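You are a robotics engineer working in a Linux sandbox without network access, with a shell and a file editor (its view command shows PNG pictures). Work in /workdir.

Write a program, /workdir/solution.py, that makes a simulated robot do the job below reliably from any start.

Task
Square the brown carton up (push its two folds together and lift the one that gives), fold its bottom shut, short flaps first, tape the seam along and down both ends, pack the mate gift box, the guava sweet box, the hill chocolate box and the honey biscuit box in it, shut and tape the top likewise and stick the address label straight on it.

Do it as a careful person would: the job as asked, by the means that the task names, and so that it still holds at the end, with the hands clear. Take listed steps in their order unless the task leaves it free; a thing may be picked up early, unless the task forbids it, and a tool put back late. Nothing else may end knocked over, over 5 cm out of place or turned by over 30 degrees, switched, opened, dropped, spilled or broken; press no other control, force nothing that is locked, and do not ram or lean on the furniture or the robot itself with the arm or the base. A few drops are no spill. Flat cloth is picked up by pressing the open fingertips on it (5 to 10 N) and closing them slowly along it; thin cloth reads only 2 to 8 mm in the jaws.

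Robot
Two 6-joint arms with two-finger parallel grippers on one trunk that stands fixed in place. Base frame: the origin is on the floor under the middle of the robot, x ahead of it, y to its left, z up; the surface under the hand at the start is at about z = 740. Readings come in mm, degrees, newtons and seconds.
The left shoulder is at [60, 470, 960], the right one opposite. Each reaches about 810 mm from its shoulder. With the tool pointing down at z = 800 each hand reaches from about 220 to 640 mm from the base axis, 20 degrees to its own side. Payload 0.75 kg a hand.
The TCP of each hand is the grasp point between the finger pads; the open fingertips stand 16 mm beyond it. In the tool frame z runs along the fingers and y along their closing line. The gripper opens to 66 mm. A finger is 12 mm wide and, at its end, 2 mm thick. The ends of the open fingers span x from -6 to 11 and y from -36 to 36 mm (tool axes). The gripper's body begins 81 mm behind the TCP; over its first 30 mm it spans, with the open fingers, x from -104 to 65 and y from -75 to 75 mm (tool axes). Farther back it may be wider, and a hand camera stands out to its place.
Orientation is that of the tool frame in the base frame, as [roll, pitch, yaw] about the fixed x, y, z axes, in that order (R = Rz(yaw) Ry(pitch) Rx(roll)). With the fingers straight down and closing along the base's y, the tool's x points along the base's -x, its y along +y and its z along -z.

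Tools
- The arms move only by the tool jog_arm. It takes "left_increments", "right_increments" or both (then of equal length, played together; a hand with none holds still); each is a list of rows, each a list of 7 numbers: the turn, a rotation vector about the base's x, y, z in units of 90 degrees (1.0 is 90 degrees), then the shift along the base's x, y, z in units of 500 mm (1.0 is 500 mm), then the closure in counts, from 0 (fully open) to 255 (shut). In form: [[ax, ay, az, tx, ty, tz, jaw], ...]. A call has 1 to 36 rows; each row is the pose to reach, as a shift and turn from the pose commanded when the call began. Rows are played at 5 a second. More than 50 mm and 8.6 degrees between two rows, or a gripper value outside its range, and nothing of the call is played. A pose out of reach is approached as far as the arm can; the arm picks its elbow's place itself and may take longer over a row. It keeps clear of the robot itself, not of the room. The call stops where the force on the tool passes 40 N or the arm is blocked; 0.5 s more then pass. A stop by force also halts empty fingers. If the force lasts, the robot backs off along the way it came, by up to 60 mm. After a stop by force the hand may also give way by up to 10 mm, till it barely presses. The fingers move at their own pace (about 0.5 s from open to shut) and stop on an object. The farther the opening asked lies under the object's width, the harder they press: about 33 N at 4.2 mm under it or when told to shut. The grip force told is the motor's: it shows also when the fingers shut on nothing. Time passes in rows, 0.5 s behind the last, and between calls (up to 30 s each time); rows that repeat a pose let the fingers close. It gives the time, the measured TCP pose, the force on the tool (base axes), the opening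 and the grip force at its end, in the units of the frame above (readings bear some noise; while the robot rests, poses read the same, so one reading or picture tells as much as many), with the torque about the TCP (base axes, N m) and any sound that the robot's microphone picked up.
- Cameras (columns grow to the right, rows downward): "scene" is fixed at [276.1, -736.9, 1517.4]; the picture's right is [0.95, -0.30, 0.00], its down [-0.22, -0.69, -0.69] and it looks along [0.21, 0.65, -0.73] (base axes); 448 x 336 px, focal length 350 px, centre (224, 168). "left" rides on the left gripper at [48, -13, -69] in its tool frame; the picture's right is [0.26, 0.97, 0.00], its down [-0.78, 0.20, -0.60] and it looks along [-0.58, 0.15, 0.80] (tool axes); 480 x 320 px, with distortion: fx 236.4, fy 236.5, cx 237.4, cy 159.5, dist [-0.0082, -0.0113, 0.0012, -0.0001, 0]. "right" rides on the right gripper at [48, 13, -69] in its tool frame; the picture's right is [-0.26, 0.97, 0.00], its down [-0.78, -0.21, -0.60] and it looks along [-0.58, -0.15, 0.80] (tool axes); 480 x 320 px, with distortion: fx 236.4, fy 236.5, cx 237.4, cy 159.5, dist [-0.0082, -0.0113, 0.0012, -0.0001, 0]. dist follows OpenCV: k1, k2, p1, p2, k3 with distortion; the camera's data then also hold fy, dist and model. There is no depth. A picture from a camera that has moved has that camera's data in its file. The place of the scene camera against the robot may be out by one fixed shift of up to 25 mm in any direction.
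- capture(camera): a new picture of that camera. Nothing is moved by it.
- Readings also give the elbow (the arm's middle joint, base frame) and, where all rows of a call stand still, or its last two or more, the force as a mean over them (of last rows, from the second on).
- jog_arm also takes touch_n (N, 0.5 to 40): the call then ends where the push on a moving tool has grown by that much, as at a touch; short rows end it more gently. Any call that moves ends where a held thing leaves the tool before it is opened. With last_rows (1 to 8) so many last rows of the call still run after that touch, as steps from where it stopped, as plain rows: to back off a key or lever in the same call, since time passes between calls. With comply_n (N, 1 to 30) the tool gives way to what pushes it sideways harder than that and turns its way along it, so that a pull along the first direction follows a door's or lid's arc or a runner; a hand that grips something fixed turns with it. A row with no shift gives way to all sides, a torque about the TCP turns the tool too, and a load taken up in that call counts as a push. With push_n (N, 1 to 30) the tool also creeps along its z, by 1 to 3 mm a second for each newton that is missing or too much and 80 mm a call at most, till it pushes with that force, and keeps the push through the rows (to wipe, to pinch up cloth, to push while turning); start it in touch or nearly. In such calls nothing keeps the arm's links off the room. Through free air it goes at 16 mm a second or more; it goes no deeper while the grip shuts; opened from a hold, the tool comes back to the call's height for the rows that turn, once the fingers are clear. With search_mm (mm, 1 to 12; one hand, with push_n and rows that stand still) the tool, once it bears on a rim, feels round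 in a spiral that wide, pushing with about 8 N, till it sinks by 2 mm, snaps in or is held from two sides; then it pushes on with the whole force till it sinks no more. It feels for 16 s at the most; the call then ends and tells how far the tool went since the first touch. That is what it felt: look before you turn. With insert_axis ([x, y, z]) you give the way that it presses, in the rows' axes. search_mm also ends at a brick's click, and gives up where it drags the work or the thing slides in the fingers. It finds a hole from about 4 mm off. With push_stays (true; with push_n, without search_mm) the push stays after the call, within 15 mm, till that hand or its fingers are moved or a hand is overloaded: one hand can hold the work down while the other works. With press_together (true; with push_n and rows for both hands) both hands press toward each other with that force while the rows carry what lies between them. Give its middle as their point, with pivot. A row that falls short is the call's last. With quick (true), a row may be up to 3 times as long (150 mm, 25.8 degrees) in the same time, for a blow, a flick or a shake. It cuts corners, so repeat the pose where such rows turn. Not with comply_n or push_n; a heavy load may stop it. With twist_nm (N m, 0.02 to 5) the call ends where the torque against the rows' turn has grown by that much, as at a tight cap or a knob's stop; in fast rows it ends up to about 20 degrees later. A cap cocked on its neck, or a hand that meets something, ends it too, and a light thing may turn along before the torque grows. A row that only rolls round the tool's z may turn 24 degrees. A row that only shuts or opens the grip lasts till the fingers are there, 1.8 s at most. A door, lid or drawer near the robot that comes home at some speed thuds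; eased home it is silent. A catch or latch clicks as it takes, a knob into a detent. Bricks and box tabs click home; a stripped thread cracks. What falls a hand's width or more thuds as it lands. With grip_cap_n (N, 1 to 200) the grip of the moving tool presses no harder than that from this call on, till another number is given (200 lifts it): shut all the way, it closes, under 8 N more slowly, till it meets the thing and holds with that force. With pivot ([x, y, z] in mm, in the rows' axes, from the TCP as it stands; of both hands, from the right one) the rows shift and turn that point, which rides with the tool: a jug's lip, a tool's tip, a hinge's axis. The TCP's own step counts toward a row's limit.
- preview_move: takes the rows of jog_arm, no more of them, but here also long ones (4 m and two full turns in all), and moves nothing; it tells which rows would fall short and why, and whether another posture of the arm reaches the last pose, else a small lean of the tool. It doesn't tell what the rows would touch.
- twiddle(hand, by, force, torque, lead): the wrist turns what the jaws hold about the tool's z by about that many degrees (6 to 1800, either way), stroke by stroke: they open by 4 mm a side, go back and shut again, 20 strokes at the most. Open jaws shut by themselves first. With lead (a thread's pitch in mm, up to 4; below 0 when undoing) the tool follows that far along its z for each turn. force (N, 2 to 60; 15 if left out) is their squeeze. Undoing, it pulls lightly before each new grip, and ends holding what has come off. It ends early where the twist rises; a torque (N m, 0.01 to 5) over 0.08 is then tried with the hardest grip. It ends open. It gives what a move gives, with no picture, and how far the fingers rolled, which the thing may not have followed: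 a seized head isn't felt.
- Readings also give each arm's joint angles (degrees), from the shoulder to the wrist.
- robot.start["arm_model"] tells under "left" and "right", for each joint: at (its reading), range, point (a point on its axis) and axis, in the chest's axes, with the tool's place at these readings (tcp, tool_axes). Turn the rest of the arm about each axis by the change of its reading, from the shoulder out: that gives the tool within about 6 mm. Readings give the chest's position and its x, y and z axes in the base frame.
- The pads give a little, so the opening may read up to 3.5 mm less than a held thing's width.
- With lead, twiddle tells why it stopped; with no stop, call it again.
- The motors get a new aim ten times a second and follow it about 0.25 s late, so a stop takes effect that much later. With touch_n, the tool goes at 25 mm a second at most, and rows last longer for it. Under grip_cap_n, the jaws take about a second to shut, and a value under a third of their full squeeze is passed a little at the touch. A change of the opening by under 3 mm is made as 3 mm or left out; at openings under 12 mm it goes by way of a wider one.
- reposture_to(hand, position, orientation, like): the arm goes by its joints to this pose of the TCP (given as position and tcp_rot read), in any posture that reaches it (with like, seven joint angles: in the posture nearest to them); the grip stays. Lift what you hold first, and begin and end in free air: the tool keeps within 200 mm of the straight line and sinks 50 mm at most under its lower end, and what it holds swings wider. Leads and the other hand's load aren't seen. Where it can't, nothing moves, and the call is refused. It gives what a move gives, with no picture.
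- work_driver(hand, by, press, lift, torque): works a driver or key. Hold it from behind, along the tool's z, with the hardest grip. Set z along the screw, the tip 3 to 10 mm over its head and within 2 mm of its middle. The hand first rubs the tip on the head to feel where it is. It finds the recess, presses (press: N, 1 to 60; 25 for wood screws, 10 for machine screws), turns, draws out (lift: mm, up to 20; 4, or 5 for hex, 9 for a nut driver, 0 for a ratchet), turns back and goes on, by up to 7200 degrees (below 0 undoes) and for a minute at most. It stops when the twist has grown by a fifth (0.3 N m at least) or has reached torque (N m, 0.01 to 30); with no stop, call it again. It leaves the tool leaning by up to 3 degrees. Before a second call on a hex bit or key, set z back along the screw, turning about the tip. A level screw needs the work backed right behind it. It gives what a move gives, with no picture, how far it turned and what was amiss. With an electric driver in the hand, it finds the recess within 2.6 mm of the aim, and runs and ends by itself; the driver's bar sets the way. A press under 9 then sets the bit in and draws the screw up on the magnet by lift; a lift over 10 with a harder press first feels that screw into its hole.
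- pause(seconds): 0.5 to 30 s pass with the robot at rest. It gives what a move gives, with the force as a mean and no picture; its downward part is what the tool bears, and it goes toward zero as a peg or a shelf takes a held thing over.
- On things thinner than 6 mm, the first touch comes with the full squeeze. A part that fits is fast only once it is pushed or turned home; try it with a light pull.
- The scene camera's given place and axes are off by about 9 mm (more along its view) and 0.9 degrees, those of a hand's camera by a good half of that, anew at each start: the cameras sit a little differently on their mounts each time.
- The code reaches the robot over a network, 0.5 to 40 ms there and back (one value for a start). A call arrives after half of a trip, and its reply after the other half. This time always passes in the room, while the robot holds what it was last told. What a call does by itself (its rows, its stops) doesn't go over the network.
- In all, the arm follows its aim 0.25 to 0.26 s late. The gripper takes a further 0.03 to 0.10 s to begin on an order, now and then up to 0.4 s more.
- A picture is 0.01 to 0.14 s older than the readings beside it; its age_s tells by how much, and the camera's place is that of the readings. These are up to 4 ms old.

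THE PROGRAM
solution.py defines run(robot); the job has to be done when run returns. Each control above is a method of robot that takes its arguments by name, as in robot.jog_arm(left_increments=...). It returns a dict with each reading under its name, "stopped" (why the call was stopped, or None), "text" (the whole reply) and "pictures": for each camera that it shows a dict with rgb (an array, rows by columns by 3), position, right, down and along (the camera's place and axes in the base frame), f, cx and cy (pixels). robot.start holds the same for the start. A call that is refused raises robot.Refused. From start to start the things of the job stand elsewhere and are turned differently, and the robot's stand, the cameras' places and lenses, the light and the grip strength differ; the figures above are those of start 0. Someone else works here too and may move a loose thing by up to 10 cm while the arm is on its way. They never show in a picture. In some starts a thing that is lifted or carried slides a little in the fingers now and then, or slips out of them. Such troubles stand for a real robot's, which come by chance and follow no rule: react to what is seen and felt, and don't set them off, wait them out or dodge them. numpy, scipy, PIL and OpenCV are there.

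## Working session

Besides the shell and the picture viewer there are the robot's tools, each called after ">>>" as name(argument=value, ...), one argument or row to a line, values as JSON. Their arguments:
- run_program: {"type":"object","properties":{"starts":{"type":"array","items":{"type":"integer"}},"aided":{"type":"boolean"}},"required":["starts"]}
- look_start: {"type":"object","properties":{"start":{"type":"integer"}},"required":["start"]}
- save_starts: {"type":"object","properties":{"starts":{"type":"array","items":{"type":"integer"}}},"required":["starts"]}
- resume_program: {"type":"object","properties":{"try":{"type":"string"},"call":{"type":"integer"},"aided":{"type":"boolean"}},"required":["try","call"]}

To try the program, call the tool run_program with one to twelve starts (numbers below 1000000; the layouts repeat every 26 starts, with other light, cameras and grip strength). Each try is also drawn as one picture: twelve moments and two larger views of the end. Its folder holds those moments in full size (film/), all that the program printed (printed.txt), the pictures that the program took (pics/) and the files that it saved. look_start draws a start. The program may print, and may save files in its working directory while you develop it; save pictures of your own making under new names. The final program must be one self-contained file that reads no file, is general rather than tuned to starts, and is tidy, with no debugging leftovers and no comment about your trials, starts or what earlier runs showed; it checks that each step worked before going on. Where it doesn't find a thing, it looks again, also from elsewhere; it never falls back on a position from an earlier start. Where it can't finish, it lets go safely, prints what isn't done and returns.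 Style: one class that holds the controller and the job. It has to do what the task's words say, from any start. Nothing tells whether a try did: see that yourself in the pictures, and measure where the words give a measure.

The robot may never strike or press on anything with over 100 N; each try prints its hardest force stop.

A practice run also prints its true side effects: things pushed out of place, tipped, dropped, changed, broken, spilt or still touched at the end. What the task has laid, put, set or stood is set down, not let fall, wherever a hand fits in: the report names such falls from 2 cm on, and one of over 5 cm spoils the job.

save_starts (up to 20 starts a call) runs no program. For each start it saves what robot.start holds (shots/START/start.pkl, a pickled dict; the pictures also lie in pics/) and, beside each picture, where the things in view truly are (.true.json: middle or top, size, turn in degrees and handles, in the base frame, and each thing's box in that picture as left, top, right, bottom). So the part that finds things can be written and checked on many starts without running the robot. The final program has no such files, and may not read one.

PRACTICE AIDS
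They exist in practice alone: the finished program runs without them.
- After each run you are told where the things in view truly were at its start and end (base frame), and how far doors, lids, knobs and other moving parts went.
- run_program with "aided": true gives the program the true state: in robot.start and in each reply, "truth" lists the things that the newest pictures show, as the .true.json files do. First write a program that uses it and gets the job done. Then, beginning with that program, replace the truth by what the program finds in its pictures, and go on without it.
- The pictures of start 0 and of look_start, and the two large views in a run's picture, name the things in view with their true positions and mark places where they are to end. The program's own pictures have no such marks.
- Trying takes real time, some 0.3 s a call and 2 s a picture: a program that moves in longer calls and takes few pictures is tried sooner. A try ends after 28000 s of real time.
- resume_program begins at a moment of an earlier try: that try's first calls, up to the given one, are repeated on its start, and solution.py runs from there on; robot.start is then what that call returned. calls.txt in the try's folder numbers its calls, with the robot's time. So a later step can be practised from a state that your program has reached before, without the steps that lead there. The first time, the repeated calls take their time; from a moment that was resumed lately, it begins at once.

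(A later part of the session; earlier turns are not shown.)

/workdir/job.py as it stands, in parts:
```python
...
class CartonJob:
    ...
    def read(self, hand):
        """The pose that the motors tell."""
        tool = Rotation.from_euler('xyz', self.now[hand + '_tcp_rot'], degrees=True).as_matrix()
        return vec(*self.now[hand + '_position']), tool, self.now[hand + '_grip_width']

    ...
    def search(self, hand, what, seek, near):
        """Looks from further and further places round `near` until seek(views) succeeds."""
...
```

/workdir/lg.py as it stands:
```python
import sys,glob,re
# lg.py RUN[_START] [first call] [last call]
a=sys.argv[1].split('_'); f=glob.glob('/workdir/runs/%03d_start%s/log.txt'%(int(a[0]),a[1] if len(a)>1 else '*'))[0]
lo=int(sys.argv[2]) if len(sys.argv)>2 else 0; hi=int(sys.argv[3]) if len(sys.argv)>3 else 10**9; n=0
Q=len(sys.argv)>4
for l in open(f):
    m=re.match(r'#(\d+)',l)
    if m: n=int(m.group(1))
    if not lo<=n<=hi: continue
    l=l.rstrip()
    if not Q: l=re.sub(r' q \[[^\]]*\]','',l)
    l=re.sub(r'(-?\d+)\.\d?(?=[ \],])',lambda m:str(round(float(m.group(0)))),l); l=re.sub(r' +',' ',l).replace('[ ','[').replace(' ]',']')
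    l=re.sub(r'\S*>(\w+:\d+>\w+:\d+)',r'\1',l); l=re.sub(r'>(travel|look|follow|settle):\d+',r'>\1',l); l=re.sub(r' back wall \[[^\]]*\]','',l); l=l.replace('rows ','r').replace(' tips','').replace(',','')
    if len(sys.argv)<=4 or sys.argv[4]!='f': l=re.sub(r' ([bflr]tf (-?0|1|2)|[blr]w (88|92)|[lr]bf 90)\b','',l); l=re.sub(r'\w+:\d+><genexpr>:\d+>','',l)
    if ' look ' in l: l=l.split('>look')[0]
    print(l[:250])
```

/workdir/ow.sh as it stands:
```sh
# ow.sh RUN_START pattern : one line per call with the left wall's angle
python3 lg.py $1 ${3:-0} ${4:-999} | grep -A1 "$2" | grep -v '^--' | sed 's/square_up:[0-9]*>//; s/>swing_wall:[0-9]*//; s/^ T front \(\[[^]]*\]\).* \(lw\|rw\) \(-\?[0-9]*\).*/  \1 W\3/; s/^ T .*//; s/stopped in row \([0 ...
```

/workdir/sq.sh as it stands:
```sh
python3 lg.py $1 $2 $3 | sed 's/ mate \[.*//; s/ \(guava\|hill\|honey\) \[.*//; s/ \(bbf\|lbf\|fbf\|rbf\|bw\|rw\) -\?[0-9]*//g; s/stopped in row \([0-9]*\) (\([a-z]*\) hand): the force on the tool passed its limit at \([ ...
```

```bash
cd /workdir; for s in 11 2 8 16 7 19; do echo "-- $s"; sh ow.sh 094_$s "raise_fold:108[02]\|bend_walls:\(109\|1100\)" | tail -n 6 | grep -v '^$'; done; echo; sh ow.sh 094_1 "raise_fold:108[02]" 0 999 130 | head -20
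```

```text
-- 11
#84 t92 raise_fold:1080 r14 | r [406 -339 839] lag [-8 20 0] F [0 -11 0] w 66.0  [405 -100 744] W31
#85 t96 raise_fold:1082 r16 | r [402 -216 922] lag [-2 4 0] F [-5 -4 0] w 46.3  [404 -101 745] W86
#86 t98 bend_walls:1097 r5 | r [402 -209 919] lag [-1 0 0] F [-6 -5 -1] w 46.0  [405 -102 742] W21
#87 t99 bend_walls:1099 r6 | r [401 -216 899] lag [-1 -1 1] F [6 4 -1] w 66.0  [405 -102 742] W21
#88 t101 bend_walls:1100 r7 | l [407 166 927] lag [-2 1 2] F [6 -4 -2] w 0.0  [405 -102 742] W21
-- 2
#93 t111 raise_fold:1080 r14 | r [401 -353 840] lag [-5 14 1] F [-2 -9 -1] w 66.0  [412 -116 742] W30
#94 t115 raise_fold:1082 r16 | r [399 -233 923] lag [-1 2 1] F [-4 -6 -1] w 46.2  [403 -130 743] W89
#95 t116 bend_walls:1097 r5 | r [399 -232 921] lag [0 -2 0] F [-6 -4 0] w 46.0  [402 -131 742] W22
#96 t118 bend_walls:1099 r6 | r [400 -241 902] lag [-2 -1 0] F [7 4 -1] w 66.0  [402 -131 742] W22
#97 t120 bend_walls:1100 r7 | l [405 144 927] lag [1 -3 0] F [6 -3 -2] w 0.0  [402 -131 742] W22
-- 8
#106 t137 raise_fold:1080 r14 | r [402 -342 839] lag [-8 16 -2] F [0 -10 -1] w 65.9  [410 -109 742] W30
#107 t141 raise_fold:1082 r16 | r [400 -221 921] lag [-4 2 0] F [-6 -5 0] w 46.1  [409 -113 743] W85
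#108 t143 bend_walls:1097 r5 | r [398 -211 919] lag [-1 -2 -1] F [-5 -5 -1] w 46.1  [408 -113 742] W20
#109 t144 bend_walls:1099 r6 | r [399 -220 901] lag [-2 -2 0] F [7 5 -1] w 65.9  [408 -113 742] W20
#110 t146 bend_walls:1100 r7 | l [401 160 921] lag [0 -2 4] F [7 -4 -2] w 0.0  [408 -113 742] W20
-- 16
#56 t65 raise_fold:1080 r14 | r [407 -330 842] lag [-8 19 0] F [1 -11 1] w 66.0  [398 -97 742] W30
#57 t69 raise_fold:1082 r16 | r [401 -209 923] lag [-3 5 1] F [-6 -6 0] w 46.2  [398 -98 743] W85
#58 t70 bend_walls:1097 r5 | r [401 -202 924] lag [-3 2 -2] F [-5 -6 2] w 45.5  [397 -98 743] W86
#59 t72 bend_walls:1099 r6 | r [401 -210 911] lag [-3 2 -6] F [4 2 5] w 65.7  [397 -98 742] W87
#60 t74 bend_walls:1100 r7 | l [392 174 930] lag [1 -1 0] F [5 -2 -2] w 0.0  [393 -39 742] W26
-- 7
#81 t100 raise_fold:1080 r14 | r [372 -354 842] lag [-10 19 -2] F [-1 -13 1] w 65.9  [373 -117 744] W31
#82 t103 raise_fold:1082 r16 | r [368 -230 922] lag [-3 2 0] F [-5 -5 1] w 46.2  [371 -118 745] W87
#83 t105 bend_walls:1097 r5 | r [368 -224 922] lag [-3 0 -3] F [-6 -5 4] w 45.8
#84 t107 bend_walls:1099 r6 | r [368 -233 910] lag [-3 1 -6] F [2 1 6] w 65.7
#85 t108 bend_walls:1100 r7 | l [373 153 924] lag [-3 -1 6] F [6 -3 -2] w 0.0  [368 -47 742] W28
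-- 19
#78 t96 raise_fold:1080 r14 | r [374 -368 837] lag [-5 20 1] F [0 -13 0] w 65.9  [378 -127 743] W30
#79 t99 raise_fold:1082 r16 | r [374 -245 922] lag [-2 4 0] F [-4 -5 3] w 46.1  [377 -127 744] W87
#80 t101 bend_walls:1097 r5 | r [375 -239 922] lag [-2 3 -4] F [-4 -5 6] w 45.6
#81 t102 bend_walls:1099 r6 | r [375 -246 909] lag [-3 1 -5] F [3 1 7] w 65.7  [377 -128 744] W89
#82 t104 bend_walls:1100 r7 | l [384 141 927] lag [-1 0 4] F [6 -3 0] w 0.0  [380 -62 742] W28

#158 t196 raise_fold:1080 r14 | r [345 -396 786] lag [0 0 0] F [-1 0 3] w 66 ['STOP r7 left 40  [365 -138 746] W5
#205 t251 raise_fold:1080 r14 | r [390 -331 840] lag [-4 12 2] F [0 -6 -4] w 66.0  [393 -95 742] W29
#206 t254 raise_fold:1082 r16 | r [389 -217 924] lag [-3 5 1] F [-6 -6 0] w 46.2  [389 -104 743] W85
```

```bash
cd /workdir; sh sq.sh 094_1 43 100 165 | grep -v "travel r\|^ fit" | head -64
```

```text
#43 t50 park:936 r3 | l [300 301 820] lag [0 -1 2] F [0 0 -4] w 66.0
== step 2 square the carton up: call 43 sim 50 wall 147
 T lw 2
 T front [329 -183 742] -99 0 lw 2
#48 t58 drag_flat:1015 r5 | l [339 -113 757] lag [0 0 0] F [-3 4 2] w 0 | r [300 -380 757] lag [0 0 0] F [0 2 2] w 10 ['STOP r5 right 40
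 T front [329 -184 745] -99 1 lw 2
#49 t59 drag_flat:1017 r9 | l [341 -111 763] lag [0 0 0] F [-5 11 2] w 0 | r [302 -382 756] lag [0 0 0] F [0 1 6] w 0 ['STOP r4 right 46
 T front [329 -184 746] -98 2 lw 2
#50 t60 drag_flat:1019 r2 | l [340 -111 805] lag [0 0 8] F [0 -1 -4] w 0 | r [301 -382 804] lag [1 0 2] F [-2 -1 -4] w 0.0
 T front [329 -183 742] -98 0 lw 2
#55 t67 drag_flat:1015 r5 | l [340 -113 758] lag [0 0 0] F [1 -1 0] w 0 | r [300 -384 757] lag [0 0 0] F [1 0 2] w 0 ['STOP r5 right 40
 T front [329 -183 745] -98 2 lw 2
#56 t68 drag_flat:1017 r9 | l [342 -112 763] lag [0 0 0] F [-6 12 2] w 0 | r [302 -383 756] lag [0 0 0] F [-2 -1 10] w 0 ['STOP r3 right 56
 T front [329 -182 746] -98 2 lw 2
#57 t69 drag_flat:1019 r2 | l [342 -110 805] lag [0 -2 8] F [0 -2 -4] w 0 | r [300 -384 805] lag [3 1 1] F [-1 -1 -4] w 0.0
 T front [330 -182 742] -98 0 lw 2
#62 t76 drag_flat:1015 r5 | l [341 -112 759] lag [0 0 0] F [-3 6 1] w 0 | r [305 -381 756] lag [0 0 0] F [-4 -1 19] w 2 ['STOP r5 right 41
 T front [330 -183 746] -98 2 lw 2
#63 t77 drag_flat:1017 r8 | l [344 -110 764] lag [0 0 0] F [-6 12 2] w 0 | r [308 -380 756] lag [0 0 0] F [0 1 8] w 1 ['STOP r4 right 59
 T front [331 -181 746] -98 2 lw 2
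#64 t78 drag_flat:1019 r2 | l [343 -109 805] lag [0 0 8] F [0 -1 -4] w 0 | r [305 -381 804] lag [3 0 2] F [-1 0 -4] w 0.0
 T front [331 -181 742] -98 0 lw 2
#69 t85 drag_flat:1015 r5 | l [340 -109 759] lag [0 0 0] F [-2 2 1] w 0 | r [307 -383 756] lag [0 0 0] F [-2 0 3] w 1 ['STOP r5 right 50
 T front [332 -182 746] -98 2 lw 2
#70 t86 drag_flat:1017 r8 | l [343 -108 763] lag [0 0 0] F [-6 11 2] w 0 | r [308 -382 756] lag [0 0 0] F [0 0 5] w 0 ['STOP r3 right 46
 T front [332 -182 746] -97 2 lw 2
#71 t87 drag_flat:1019 r2 | l [342 -108 806] lag [0 0 8] F [1 0 -3] w 0 | r [308 -382 804] lag [1 0 2] F [0 -1 -4] w 0.0
 T front [332 -182 742] -97 0 lw 2
#76 t94 drag_flat:1015 r5 | l [342 -109 759] lag [0 0 0] F [0 3 0] w 0 | r [309 -384 757] lag [0 0 0] F [-1 -1 3] w 0 ['STOP r5 right 54
 T front [332 -183 746] -97 2 lw 2
#77 t96 drag_flat:1017 r8 | l [344 -109 762] lag [0 0 0] F [-5 10 3] w 0 | r [311 -383 756] lag [0 0 0] F [1 3 4] w 0 ['STOP r3 right 61
 T front [334 -181 746] -97 2 lw 2
#78 t97 drag_flat:1019 r2 | l [343 -107 806] lag [0 -1 7] F [0 0 -4] w 0 | r [307 -385 804] lag [4 2 2] F [-1 0 -5] w 0.0
 T front [334 -181 742] -97 0 lw 2
#83 t104 drag_flat:1015 r5 | l [343 -111 759] lag [0 0 0] F [-2 2 0] w 0 | r [312 -380 756] lag [0 0 0] F [-1 0 4] w 1 ['STOP r5 right 50
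 T front [334 -182 746] -97 2 lw 2
#84 t105 drag_flat:1017 r8 | l [345 -110 763] lag [0 0 0] F [-6 12 2] w 0 | r [313 -381 756] lag [0 0 0] F [-11 -5 24] w 0 ['STOP r3 right 53
 T front [334 -181 746] -97 2 lw 2
#85 t106 drag_flat:1019 r2 | l [344 -109 805] lag [0 -1 8] F [1 -1 -3] w 0 | r [312 -381 804] lag [2 0 2] F [-1 0 -5] w 0.0
 T front [334 -181 742] -97 0 lw 2
#90 t113 drag_flat:1015 r5 | l [342 -111 757] lag [0 0 0] F [-1 2 1] w 0 | r [314 -381 757] lag [0 0 0] F [0 1 -1] w 0 ['STOP r5 right 40
 T front [335 -182 745] -97 1 lw 2
#91 t114 drag_flat:1017 r8 | l [344 -108 764] lag [0 0 0] F [-4 12 3] w 0 | r [316 -381 756] lag [0 0 0] F [1 2 5] w 0 ['STOP r4 right 43
 T front [335 -181 746] -96 2 lw 2
#92 t115 drag_flat:1019 r2 | l [344 -108 805] lag [1 0 9] F [0 -1 -3] w 0 | r [315 -381 804] lag [2 0 2] F [-1 0 -4] w 0.0
 T front [335 -180 742] -96 0 lw 2
#97 t122 drag_flat:1015 r5 | l [342 -110 759] lag [0 0 0] F [-1 2 2] w 0 | r [315 -382 756] lag [0 0 0] F [-2 -1 4] w 1 ['STOP r5 right 48
 T front [335 -181 746] -96 2 lw 2
#98 t124 drag_flat:1017 r8 | l [344 -110 763] lag [0 0 0] F [-5 11 3] w 0 | r [316 -381 756] lag [0 0 0] F [-2 1 10] w 0 ['STOP r3 right 53
 T front [335 -180 746] -96 2 lw 2
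#99 t124 drag_flat:1019 r2 | l [342 -108 804] lag [1 -1 9] F [1 -2 -3] w 0 | r [315 -381 803] lag [1 0 3] F [0 0 -4] w 0.0
 T front [335 -180 742] -96 0 lw 2
```

```bash
cd /workdir; for s in 094_2 094_7 094_11 094_19 094_16 094_25 094_9 094_6 094_8; do echo -n "$s: "; python3 lg.py $s 0 999 | grep "drag_flat:101[57]" | sed 's/.*drag_flat:101\([57]\) r[0-9]* /\1 /; s/ w [0-9.]*//g; s/stopped in row \([0-9]*\) (\([a-z]*\) hand): the force on the tool passed its limit at \([0-9]*\) N.*/STOP \3/' | head -4 | tr '\n' ' ' | cut -c1-420; echo; done; for s in 094_25 094_9 094_11; do echo "-- $s"; sh ow.sh $s "pinch_folds:1059\|raise_fold:1080\|raise_fold:1082" 0 999 120| grep -v '^$'; done
```

```text
094_2: 5 | l [317 -145 755] lag [6 3 -8] F [-3 5 7] | r [469 -372 756] lag [1 -3 -8] F [-3 -2 16] 7 | l [396 -55 753] lag [-2 0 -5] F [5 -9 -2] | r [389 -331 757] lag [-5 2 -8] F [6 -1 4] 

094_7: 5 | l [443 -138 762] lag [1 6 -15] F [-8 12 11] | r [433 -408 753] lag [-1 2 -6] F [-7 -4 25] 7 | l [358 -56 761] lag [-9 0 -6] F [5 -7 0] | r [360 -334 754] lag [-9 4 -8] F [7 -3 8] 5 | l [372 -61 754] lag [3 1 -7] F [-10 17 16] | r [360 -334 755] lag [2 -1 -8] F [-11 -4 38] 7 | l [364 -60 755] lag [-11 -1 -8] F [8 -11 1] | r [362 -333 756] lag [-7 -2 -8] F [4 0 10] 

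094_11: 5 | l [424 -40 755] lag [-1 -1 -8] F [-6 8 12] | r [424 -316 754] lag [0 0 -7] F [-9 -6 29] 7 | l [400 -57 754] lag [-12 -5 -6] F [-5 13 5] | r [398 -331 755] lag [-10 -5 -8] F [6 4 6] 

094_19: 5 | l [377 -162 756] lag [1 5 -8] F [-8 16 10] | r [493 -406 754] lag [-1 -1 -7] F [-5 -1 16] 7 | l [364 -57 756] lag [-4 3 -8] F [4 -8 -1] | r [367 -333 756] lag [-13 4 -9] F [6 -5 11] 

094_16: 5 | l [318 12 756] lag [0 0 0] F [2 -1 -1] | r [325 -262 758] lag [0 0 0] F [-1 0 3] ['STOP 46 7 | l [393 -42 756] lag [0 -1 -7] F [-9 15 10] | r [395 -312 757] lag [-2 -6 -6] F [-8 0 20] 

094_25: 5 | l [344 -115 756] lag [0 0 0] F [4 -8 0] | r [346 -386 756] lag [0 0 0] F [1 0 4] ['STOP 45 7 | l [375 -80 763] lag [9 12 -14] F [2 -10 4] | r [386 -352 753] lag [-2 9 -4] F [-11 -10 24] 

094_9: 5 | l [381 -98 755] lag [3 3 -8] F [-8 12 12] | r [453 -364 756] lag [-2 1 -9] F [-7 -4 26] 7 | l [360 -58 755] lag [-7 1 -6] F [7 -7 1] | r [361 -334 756] lag [-12 1 -7] F [8 0 9] 

094_6: 
094_8: 5 | r [391 -384 753] lag [1 1 -6] F [-4 -2 25] 7 | r [422 -211 752] lag [-9 6 -7] F [-4 -8 12] 5 | l [385 -54 752] lag [2 0 -5] F [-5 8 9] | r [449 -324 752] lag [-2 1 -5] F [-6 -3 20] 7 | l [388 -49 751] lag [-6 -1 -5] F [6 -6 0] | r [389 -325 754] lag [-10 0 -9] F [7 1 7] 

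-- 094_25
#101 t117 pinch_folds:1059 r5 | r [381 -397 761] lag [-1 10 0] F [-7 -7 4] w 65.9  [383 -132 742] W2
#102 t118 pinch_folds:1059 r2 | r [383 -393 761] lag [-3 16 0] F [-7 -12 3] w 65.9  [386 -128 742] W2
#104 t123 raise_fold:1080 r14 | r [388 -368 839] lag [-6 18 0] F [-2 -12 -1] w 65.9  [390 -125 742] W30
#105 t127 raise_fold:1082 r16 | r [384 -245 922] lag [-2 2 0] F [-5 -5 0] w 46.2  [385 -134 743] W89
-- 094_9
#76 t87 pinch_folds:1059 r4 | r [353 -380 761] lag [-2 13 2] F [-5 -12 2] w 66.1  [360 -124 742] W2
#78 t92 raise_fold:1080 r14 | r [359 -351 841] lag [-6 14 0] F [0 -10 0] w 66.1  [366 -120 742] W30
#79 t95 raise_fold:1082 r16 | r [357 -232 923] lag [-1 3 1] F [-2 -4 0] w 46.4  [364 -124 743] W85
-- 094_11
#64 t72 pinch_folds:1059 r4 | r [396 -362 762] lag [-2 -1 -2] F [-5 -2 2] w 66.0  [399 -117 743] W2
#65 t72 pinch_folds:1059 r1 | r [396 -352 763] lag [-2 -2 -2] F [-4 -2 2] w 66.0  [399 -117 743] W2
#66 t73 pinch_folds:1059 r1 | r [397 -344 762] lag [-2 -1 -2] F [-4 -3 2] w 66.0  [399 -116 743] W2
#67 t74 pinch_folds:1059 r1 | r [397 -337 762] lag [-3 -1 -2] F [-4 -2 2] w 66.0  [399 -116 743] W2
#82 t88 pinch_folds:1059 r4 | r [398 -363 757] lag [-4 13 1] F [-5 -8 2] w 66.0  [403 -101 744] W2
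#84 t92 raise_fold:1080 r14 | r [406 -339 839] lag [-8 20 0] F [0 -11 0] w 66.0  [405 -100 744] W31
#85 t96 raise_fold:1082 r16 | r [402 -216 922] lag [-2 4 0] F [-5 -4 0] w 46.3  [404 -101 745] W86
```

```bash
cd /workdir; cat > tp.sh <<'E'
# tp.sh RUN_START first last : tape log, one line per call
python3 - $1 $2 $3 <<'P'
import sys,re
a=sys.argv[1].split('_'); L=open('runs/%03d_start%s/log.txt'%(int(a[0]),a[1])).read().split('\n'); on=False
r=lambda s:re.sub(r'-?\d+\.\d*',lambda m:str(round(float(m.group(0)))),re.sub(' +',' ',s)).replace('[ ','[').replace(' ]',']')
for l in L:
    if m:=re.match(r'#(\d+) t\d+ (\S+)',l):
        on=int(sys.argv[2])<=int(m.group(1))<=int(sys.argv[3]) and '>roll:' in l
        if on: print('\n'+m.group(1),re.search(r'(\w+:\d+)>roll:',l).group(1),'lag',r(re.search(r'lag (\[.*?\])',l).group(1)),*re.findall(r'heard: ([^\']*)',l),'STOP'*('stopped' in l),end=' ')
    elif on and 'roller' in l: print(r(l[l.index('roller')+7:]).replace('tilt ','t').replace('skew ','s'),'C',r(re.search(r'front (\[.*?\] \S+)',l).group(1)) if 'front [' in l else '',end=' ')
    elif on and l.startswith('      M'): print(l.strip()[:-6],end='')
    elif 'taped' in l and int(sys.argv[2])<=int(l.split()[-1])<=int(sys.argv[3]): print('\n'+l,end='')
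print()
P
E
sh tp.sh 094_9 121 158; grep taped runs/094_start{9,25,1}/log.txt | tr '\n' ' '
```

```text
131 start_tape:1353 lag [1 2 10]  [-158 -13 -17] t91 s[0 2] read [-160 -1 -20] 91 C [404, -19, 876] 154 M 0.04 w 21.8
132 start_tape:1355 lag [0 3 10]  [-159 -12 -53] t95 s[0 2] read [-160 -1 -54] 95 C [404, -19, 876] 154 M 0.10 w 21.8
133 start_tape:1356 lag [-14 20 12]  [-134 -17 -63] t92 s[1 3] read [-117 -3 -59] 98 C [404, -19, 876] 154 M -1.04 w 23.2
134 start_tape:1357 lag [-14 19 10] rip  [-136 -15 -34] t92 s[1 2] read [-116 -2 -30] 98 C [404, -19, 876] 154 M -1.01 w 23.2
135 roll_along:1365 lag [1 0 0] rip, rip  [-84 -10 12] t59 s[0 2] read [-64 6 4] 66 C [404, -19, 876] 154 M -0.12 w 23.5
138 roll_along:1368 lag [-1 1 2] rip, rip, rip  [99 -11 11] t28 s[0 1] read [107 -1 -5] 34 C [404, -18, 876] 154 M -0.51 w 22.9
139 roll_along:1371 lag [-1 1 2]  [107 -11 13] t25 s[0 1] read [117 0 -6] 32 C [404, -18, 876] 154 M -0.40 w 22.9
140 roll_along:1371 lag [0 0 3]  [116 -10 11] t25 s[0 0] read [125 0 -6] 31 C [404, -18, 876] 154 M -0.44 w 22.9
141 roll_along:1371 lag [2 0 3]  [125 -12 10] t25 s[0 1] read [134 0 -7] 32 C [404, -18, 876] 154 M -0.24 w 22.9
142 roll_along:1371 lag [2 1 8]  [149 -15 -16] t34 s[1 1] read [143 -3 -14] 32 C [404, -18, 876] 154 M 0.32 w 22.0
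143 end_tape:1378 lag [16 -2 8] rip  [136 -18 -61] t29 s[1 2] read [122 1 -48] 24 C [405, -18, 876] 154 M 0.78 w 22.9runs/094_start9/log.txt:   taped 0.50 148 runs/094_start9/log.txt:   taped 0.80 148 runs/094_start9/log.txt:   taped 0.55 173 runs/094_start9/log.txt:   taped 1.00 173 runs/094_start25/log.txt:   taped 0.90 175 runs/094_start25/log.txt:   taped 0.00 175 Traceback (most recent call last):
  File "<stdin>", line 7, in <module>
AttributeError: 'NoneType' object has no attribute 'group'
```

```bash
cd /workdir; sed -i "s/re.search(r'(\\\\w+:\\\\d+)>roll:',l).group(1)/re.findall(r'(\\\\w+:\\\\d+)>(?:<genexpr>:\\\\d+>)?roll:',l)[-1]/; s/re.search(r'(\\\\w+:\\\\d+)>roll:'/XX/" tp.sh; sed -i "s/,'C',r(re.search(r'front (\\\\\[.\*?\\\\\] \\\\S+)',l).group(1)) if 'front \[' in l else ''//" tp.sh; sed -i "s/re.findall(r'(\\\\w+:\\\\d+)>(?:<genexpr>:\\\\d+>)?roll:',l)\[-1\]/re.findall(r':(\\\\d+)>roll:',l)[-1]/" tp.sh; sh tp.sh 094_9 143 148;  sh tp.sh 094_25 147 175; sh tp.sh 094_1 248 275;  python3 - <<'E'
import cv2,numpy as np
I=[cv2.imread('runs/094_start%s.png'%k) for k in ('9/f148','9/f173','25/f175')]+[cv2.resize(cv2.imread('runs/094_start9/far60.png'),(720,480))]
cv2.imwrite('view/a.png',np.vstack([np.hstack(I[:2]),np.hstack(I[2:])]))
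E
```

```text
143 1378 lag [16 -2 8] rip  [136 -18 -61] t29 s[1 2] read [122 1 -48] 24 M 0.78 w 22.9
144 1379 lag [2 0 12] snap  [161 -13 -53] t60 s[0 2] read [140 -2 -46] 54 M 0.19 w 23.2
145 1381 lag [4 -2 9]  [198 -112 57] t64 s[0 2] read [178 -101 61] 58 M 0.24 w 22.9
   taped 0.50 148
   taped 0.80 148

158 1353 lag [3 -1 9]  [-153 -3 -24] t90 s[4 0] read [-158 -18 -18] 91 M 0.06 w 21.8
159 1355 lag [1 2 6]  [-155 -3 -57] t95 s[4 -1] read [-159 -19 -50] 95 M 0.14 w 21.8
160 1356 lag [-17 22 10]  [-136 -7 -70] t91 s[5 0] read [-122 -18 -58] 98 M -1.23 w 22.6
161 1357 lag [-16 22 9] rip  [-137 -3 -41] t91 s[6 -1] read [-121 -17 -29] 98 M -1.26 w 22.9
162 1365 lag [2 -3 -4] rip, rip, rip  [-86 16 12] t58 s[1 -2] read [-68 3 9] 65 M -0.24 w 22.9
165 1368 lag [0 0 -1] rip, rip, rip  [95 19 12] t27 s[-1 -1] read [104 4 -2] 33 M -0.56 w 22.9
166 1371 lag [0 0 -1]  [104 17 12] t25 s[0 -1] read [114 4 -2] 31 M -0.45 w 22.9
167 1371 lag [-1 0 0]  [111 17 12] t25 s[0 -1] read [120 4 -2] 31 M -0.48 w 22.9
168 1371 lag [3 -2 2]  [124 24 8] t26 s[-1 -1] read [132 9 -6] 32 M -0.06 w 22.9
169 1371 lag [2 0 8]  [146 16 -20] t34 s[1 0] read [139 5 -14] 32 M 0.30 w 21.8
170 1378 lag [24 -4 6]  [135 22 -56] t27 s[-2 -1] read [125 9 -46] 24 M 0.89 w 21.8
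171 1379 lag [4 -1 11] snap  [153 21 -54] t57 s[1 -1] read [138 6 -45] 54 M 0.18 w 21.8
172 1381 lag [6 -4 8]  [196 -76 54] t62 s[1 -1] read [183 -88 61] 59 M 0.33 w 21.8
   taped 0.90 175
   taped 0.00 175

259 1353 lag [0 1 8]  [-156 -15 -14] t91 s[0 2] read [-160 -6 -18] 90 M -0.06 w 21.8
260 1355 lag [0 3 7]  [-158 -15 -48] t95 s[0 2] read [-159 -7 -52] 95 M 0.06 w 21.8
261 1356 lag [-17 23 9]  [-136 -22 -58] t92 s[2 3] read [-120 -10 -56] 97 M -1.19 w 22.8
262 1357 lag [-16 22 7]  [-135 -19 -30] t92 s[2 2] read [-118 -9 -27] 98 M -1.05 w 22.8
263 1359 lag [2 1 8]  [-151 -15 -28] t93 s[0 2] read [-155 -7 -26] 92 M 0.08 w 21.8
264 1355 lag [1 3 11]  [-155 -17 -59] t96 s[0 2] read [-156 -9 -56] 95 M -0.02 w 21.8
265 1356 lag [-21 27 8]  [-136 -20 -64] t91 s[2 2] read [-118 -10 -56] 97 M -1.50 w 23.1
266 1357 lag [-20 26 7]  [-136 -20 -38] t91 s[2 2] read [-118 -10 -28] 97 M -1.37 w 23.1
267 1359 lag [0 3 9]  [-159 -15 -32] t92 s[0 2] read [-159 -7 -26] 92 M 0.09 w 21.8
268 1355 lag [0 4 7]  [-161 -16 -57] t95 s[0 2] read [-160 -6 -52] 95 M 0.09 w 21.8
269 1356 lag [-24 29 7]  [-137 -21 -67] t90 s[2 2] read [-118 -10 -56] 96 M -1.66 w 23.1
270 1357 lag [-24 30 7]  [-136 -20 -40] t90 s[3 2] read [-117 -9 -29] 97 M -1.64 w 23.1
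271 1359 lag [2 2 8]  [-161 -15 -33] t91 s[0 2] read [-158 -6 -26] 92 M 0.06 w 21.8
272 1360 lag [-1 1 9]  [-180 -72 14] t86 s[1 2] read [-177 -63 21] 87 M -0.00 w 21.8
```

View /workdir/view/a.png

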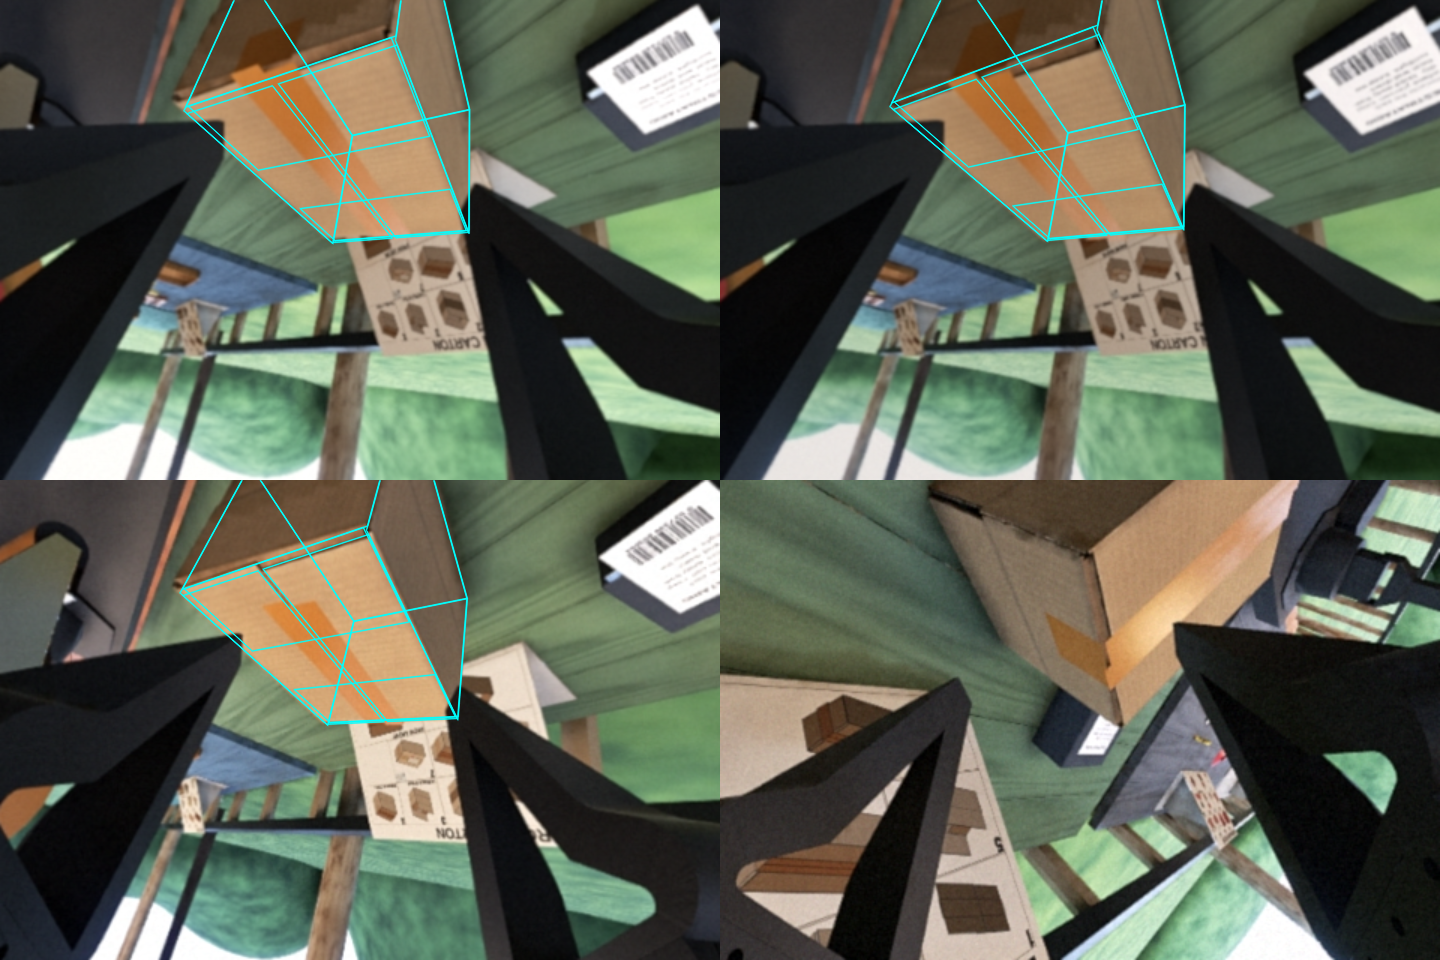

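```bash
cd /workdir; python3 - <<'E'
import cv2,numpy as np
I=[cv2.imread('runs/094_start%s/far60.png'%k) for k in ('1','25')]
cv2.imwrite('view/a.png',np.hstack([cv2.resize(i[:220,100:400],None,fx=2,fy=2,interpolation=cv2.INTER_CUBIC) for i in I]))
E
grep -h "^      M" runs/094_start1/log.txt | sed -n 3p;  grep -h "^      M" runs/094_start25/log.txt | sed -n 3p; grep -h "^      M" runs/094_start9/log.txt | sed -n 3p; sh tp.sh 094_25 176 215 | cut -c1-110; grep -c heard runs/094_start1/log.txt
```

```text
      M -1.19 w 22.8 ff 33
      M -1.23 w 22.6 ff 32
      M -1.04 w 23.2 ff 26

178 1353 lag [3 0 9]  [-146 9 -24] t93 s[3 0] read [-161 -4 -18] 90 M 0.02 w 21.8
179 1355 lag [1 3 6]  [-148 9 -57] t97 s[3 -1] read [-162 -5 -51] 95 M 0.11 w 21.8
180 1356 lag [-17 21 10]  [-136 9 -72] t92 s[4 -1] read [-123 -4 -58] 98 M -1.13 w 22.6
181 1357 lag [-15 20 9] rip  [-137 8 -45] t91 s[4 0] read [-121 -4 -29] 98 M -1.29 w 22.9
182 1365 lag [1 -1 -6] rip, rip  [-87 26 11] t58 s[0 -2] read [-71 12 11] 65 M -0.59 w 22.9
185 1368 lag [0 0 -2] snap  [93 29 12] t27 s[-2 -2] read [102 14 0] 33 M -0.58 w 22.9
186 1371 lag [-1 0 -2]  [104 27 10] t26 s[0 -1] read [113 14 -1] 31 M -0.55 w 22.9
187 1371 lag [-1 1 -1]  [109 26 11] t25 s[-1 -1] read [119 14 -1] 31 M -0.51 w 22.9
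188 1371 lag [6 -1 0]  [126 26 6] t26 s[-1 -1] read [134 14 -4] 31 M -0.28 w 22.6
189 1371 lag [4 0 7]  [147 21 -20] t33 s[0 0] read [141 12 -14] 33 M 0.33 w 21.8
190 1378 lag [24 -4 6]  [137 27 -58] t27 s[-2 0] read [128 17 -46] 24 M 0.87 w 21.8
191 1379 lag [3 -1 12]  [154 24 -57] t57 s[1 0] read [139 13 -45] 54 M 0.25 w 22.2
192 1379 lag [3 -1 10]  [154 25 -55] t67 s[1 -1] read [140 14 -44] 64 M 0.13 w 21.8
193 1381 lag [6 -4 7]  [197 -70 52] t62 s[0 -1] read [183 -82 62] 58 M 0.35 w 21.8
197 1353 lag [3 0 9]  [-144 19 -27] t92 s[2 -1] read [-159 5 -18] 90 M 0.05 w 21.8
198 1355 lag [0 2 7]  [-146 20 -59] t97 s[2 -1] read [-160 5 -52] 95 M -0.01 w 21.8
199 1356 lag [-17 23 10]  [-137 21 -76] t91 s[4 -2] read [-122 3 -58] 97 M -1.28 w 22.9
200 1357 lag [-16 22 8]  [-137 23 -47] t91 s[3 -3] read [-122 4 -30] 97 M -1.42 w 22.9
201 1359 lag [2 1 8]  [-154 24 -39] t91 s[2 -2] read [-155 5 -25] 93 M 0.15 w 21.8
202 1355 lag [1 2 6]  [-155 24 -65] t94 s[2 -2] read [-158 5 -51] 95 M 0.09 w 21.8
203 1356 lag [-22 28 8]  [-138 24 -76] t90 s[4 -3] read [-122 3 -57] 97 M -1.52 w 22.9
204 1357 lag [-20 27 8]  [-138 21 -48] t90 s[4 -3] read [-119 2 -29] 97 M -1.51 w 23.3
205 1359 lag [2 1 9]  [-155 29 -42] t91 s[2 -4] read [-156 5 -27] 93 M 0.20 w 21.8
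206 1355 lag [2 1 6]  [-155 29 -68] t94 s[2 -3] read [-158 5 -51] 95 M 0.16 w 21.8
207 1356 lag [-25 30 8]  [-138 30 -78] t89 s[5 -5] read [-119 5 -57] 96 M -1.74 w 23.3
208 1357 lag [-24 31 10]  [-137 26 -53] t89 s[4 -4] read [-118 4 -32] 96 M -1.79 w 23.3
209 1359 lag [1 2 9]  [-157 37 -45] t91 s[1 -5] read [-156 8 -27] 93 M 0.16 w 21.8
210 1360 lag [-2 0 11]  [-176 -18 3] t85 s[1 -6] read [-175 -49 19] 87 M 0.09 w 21.8
0
```

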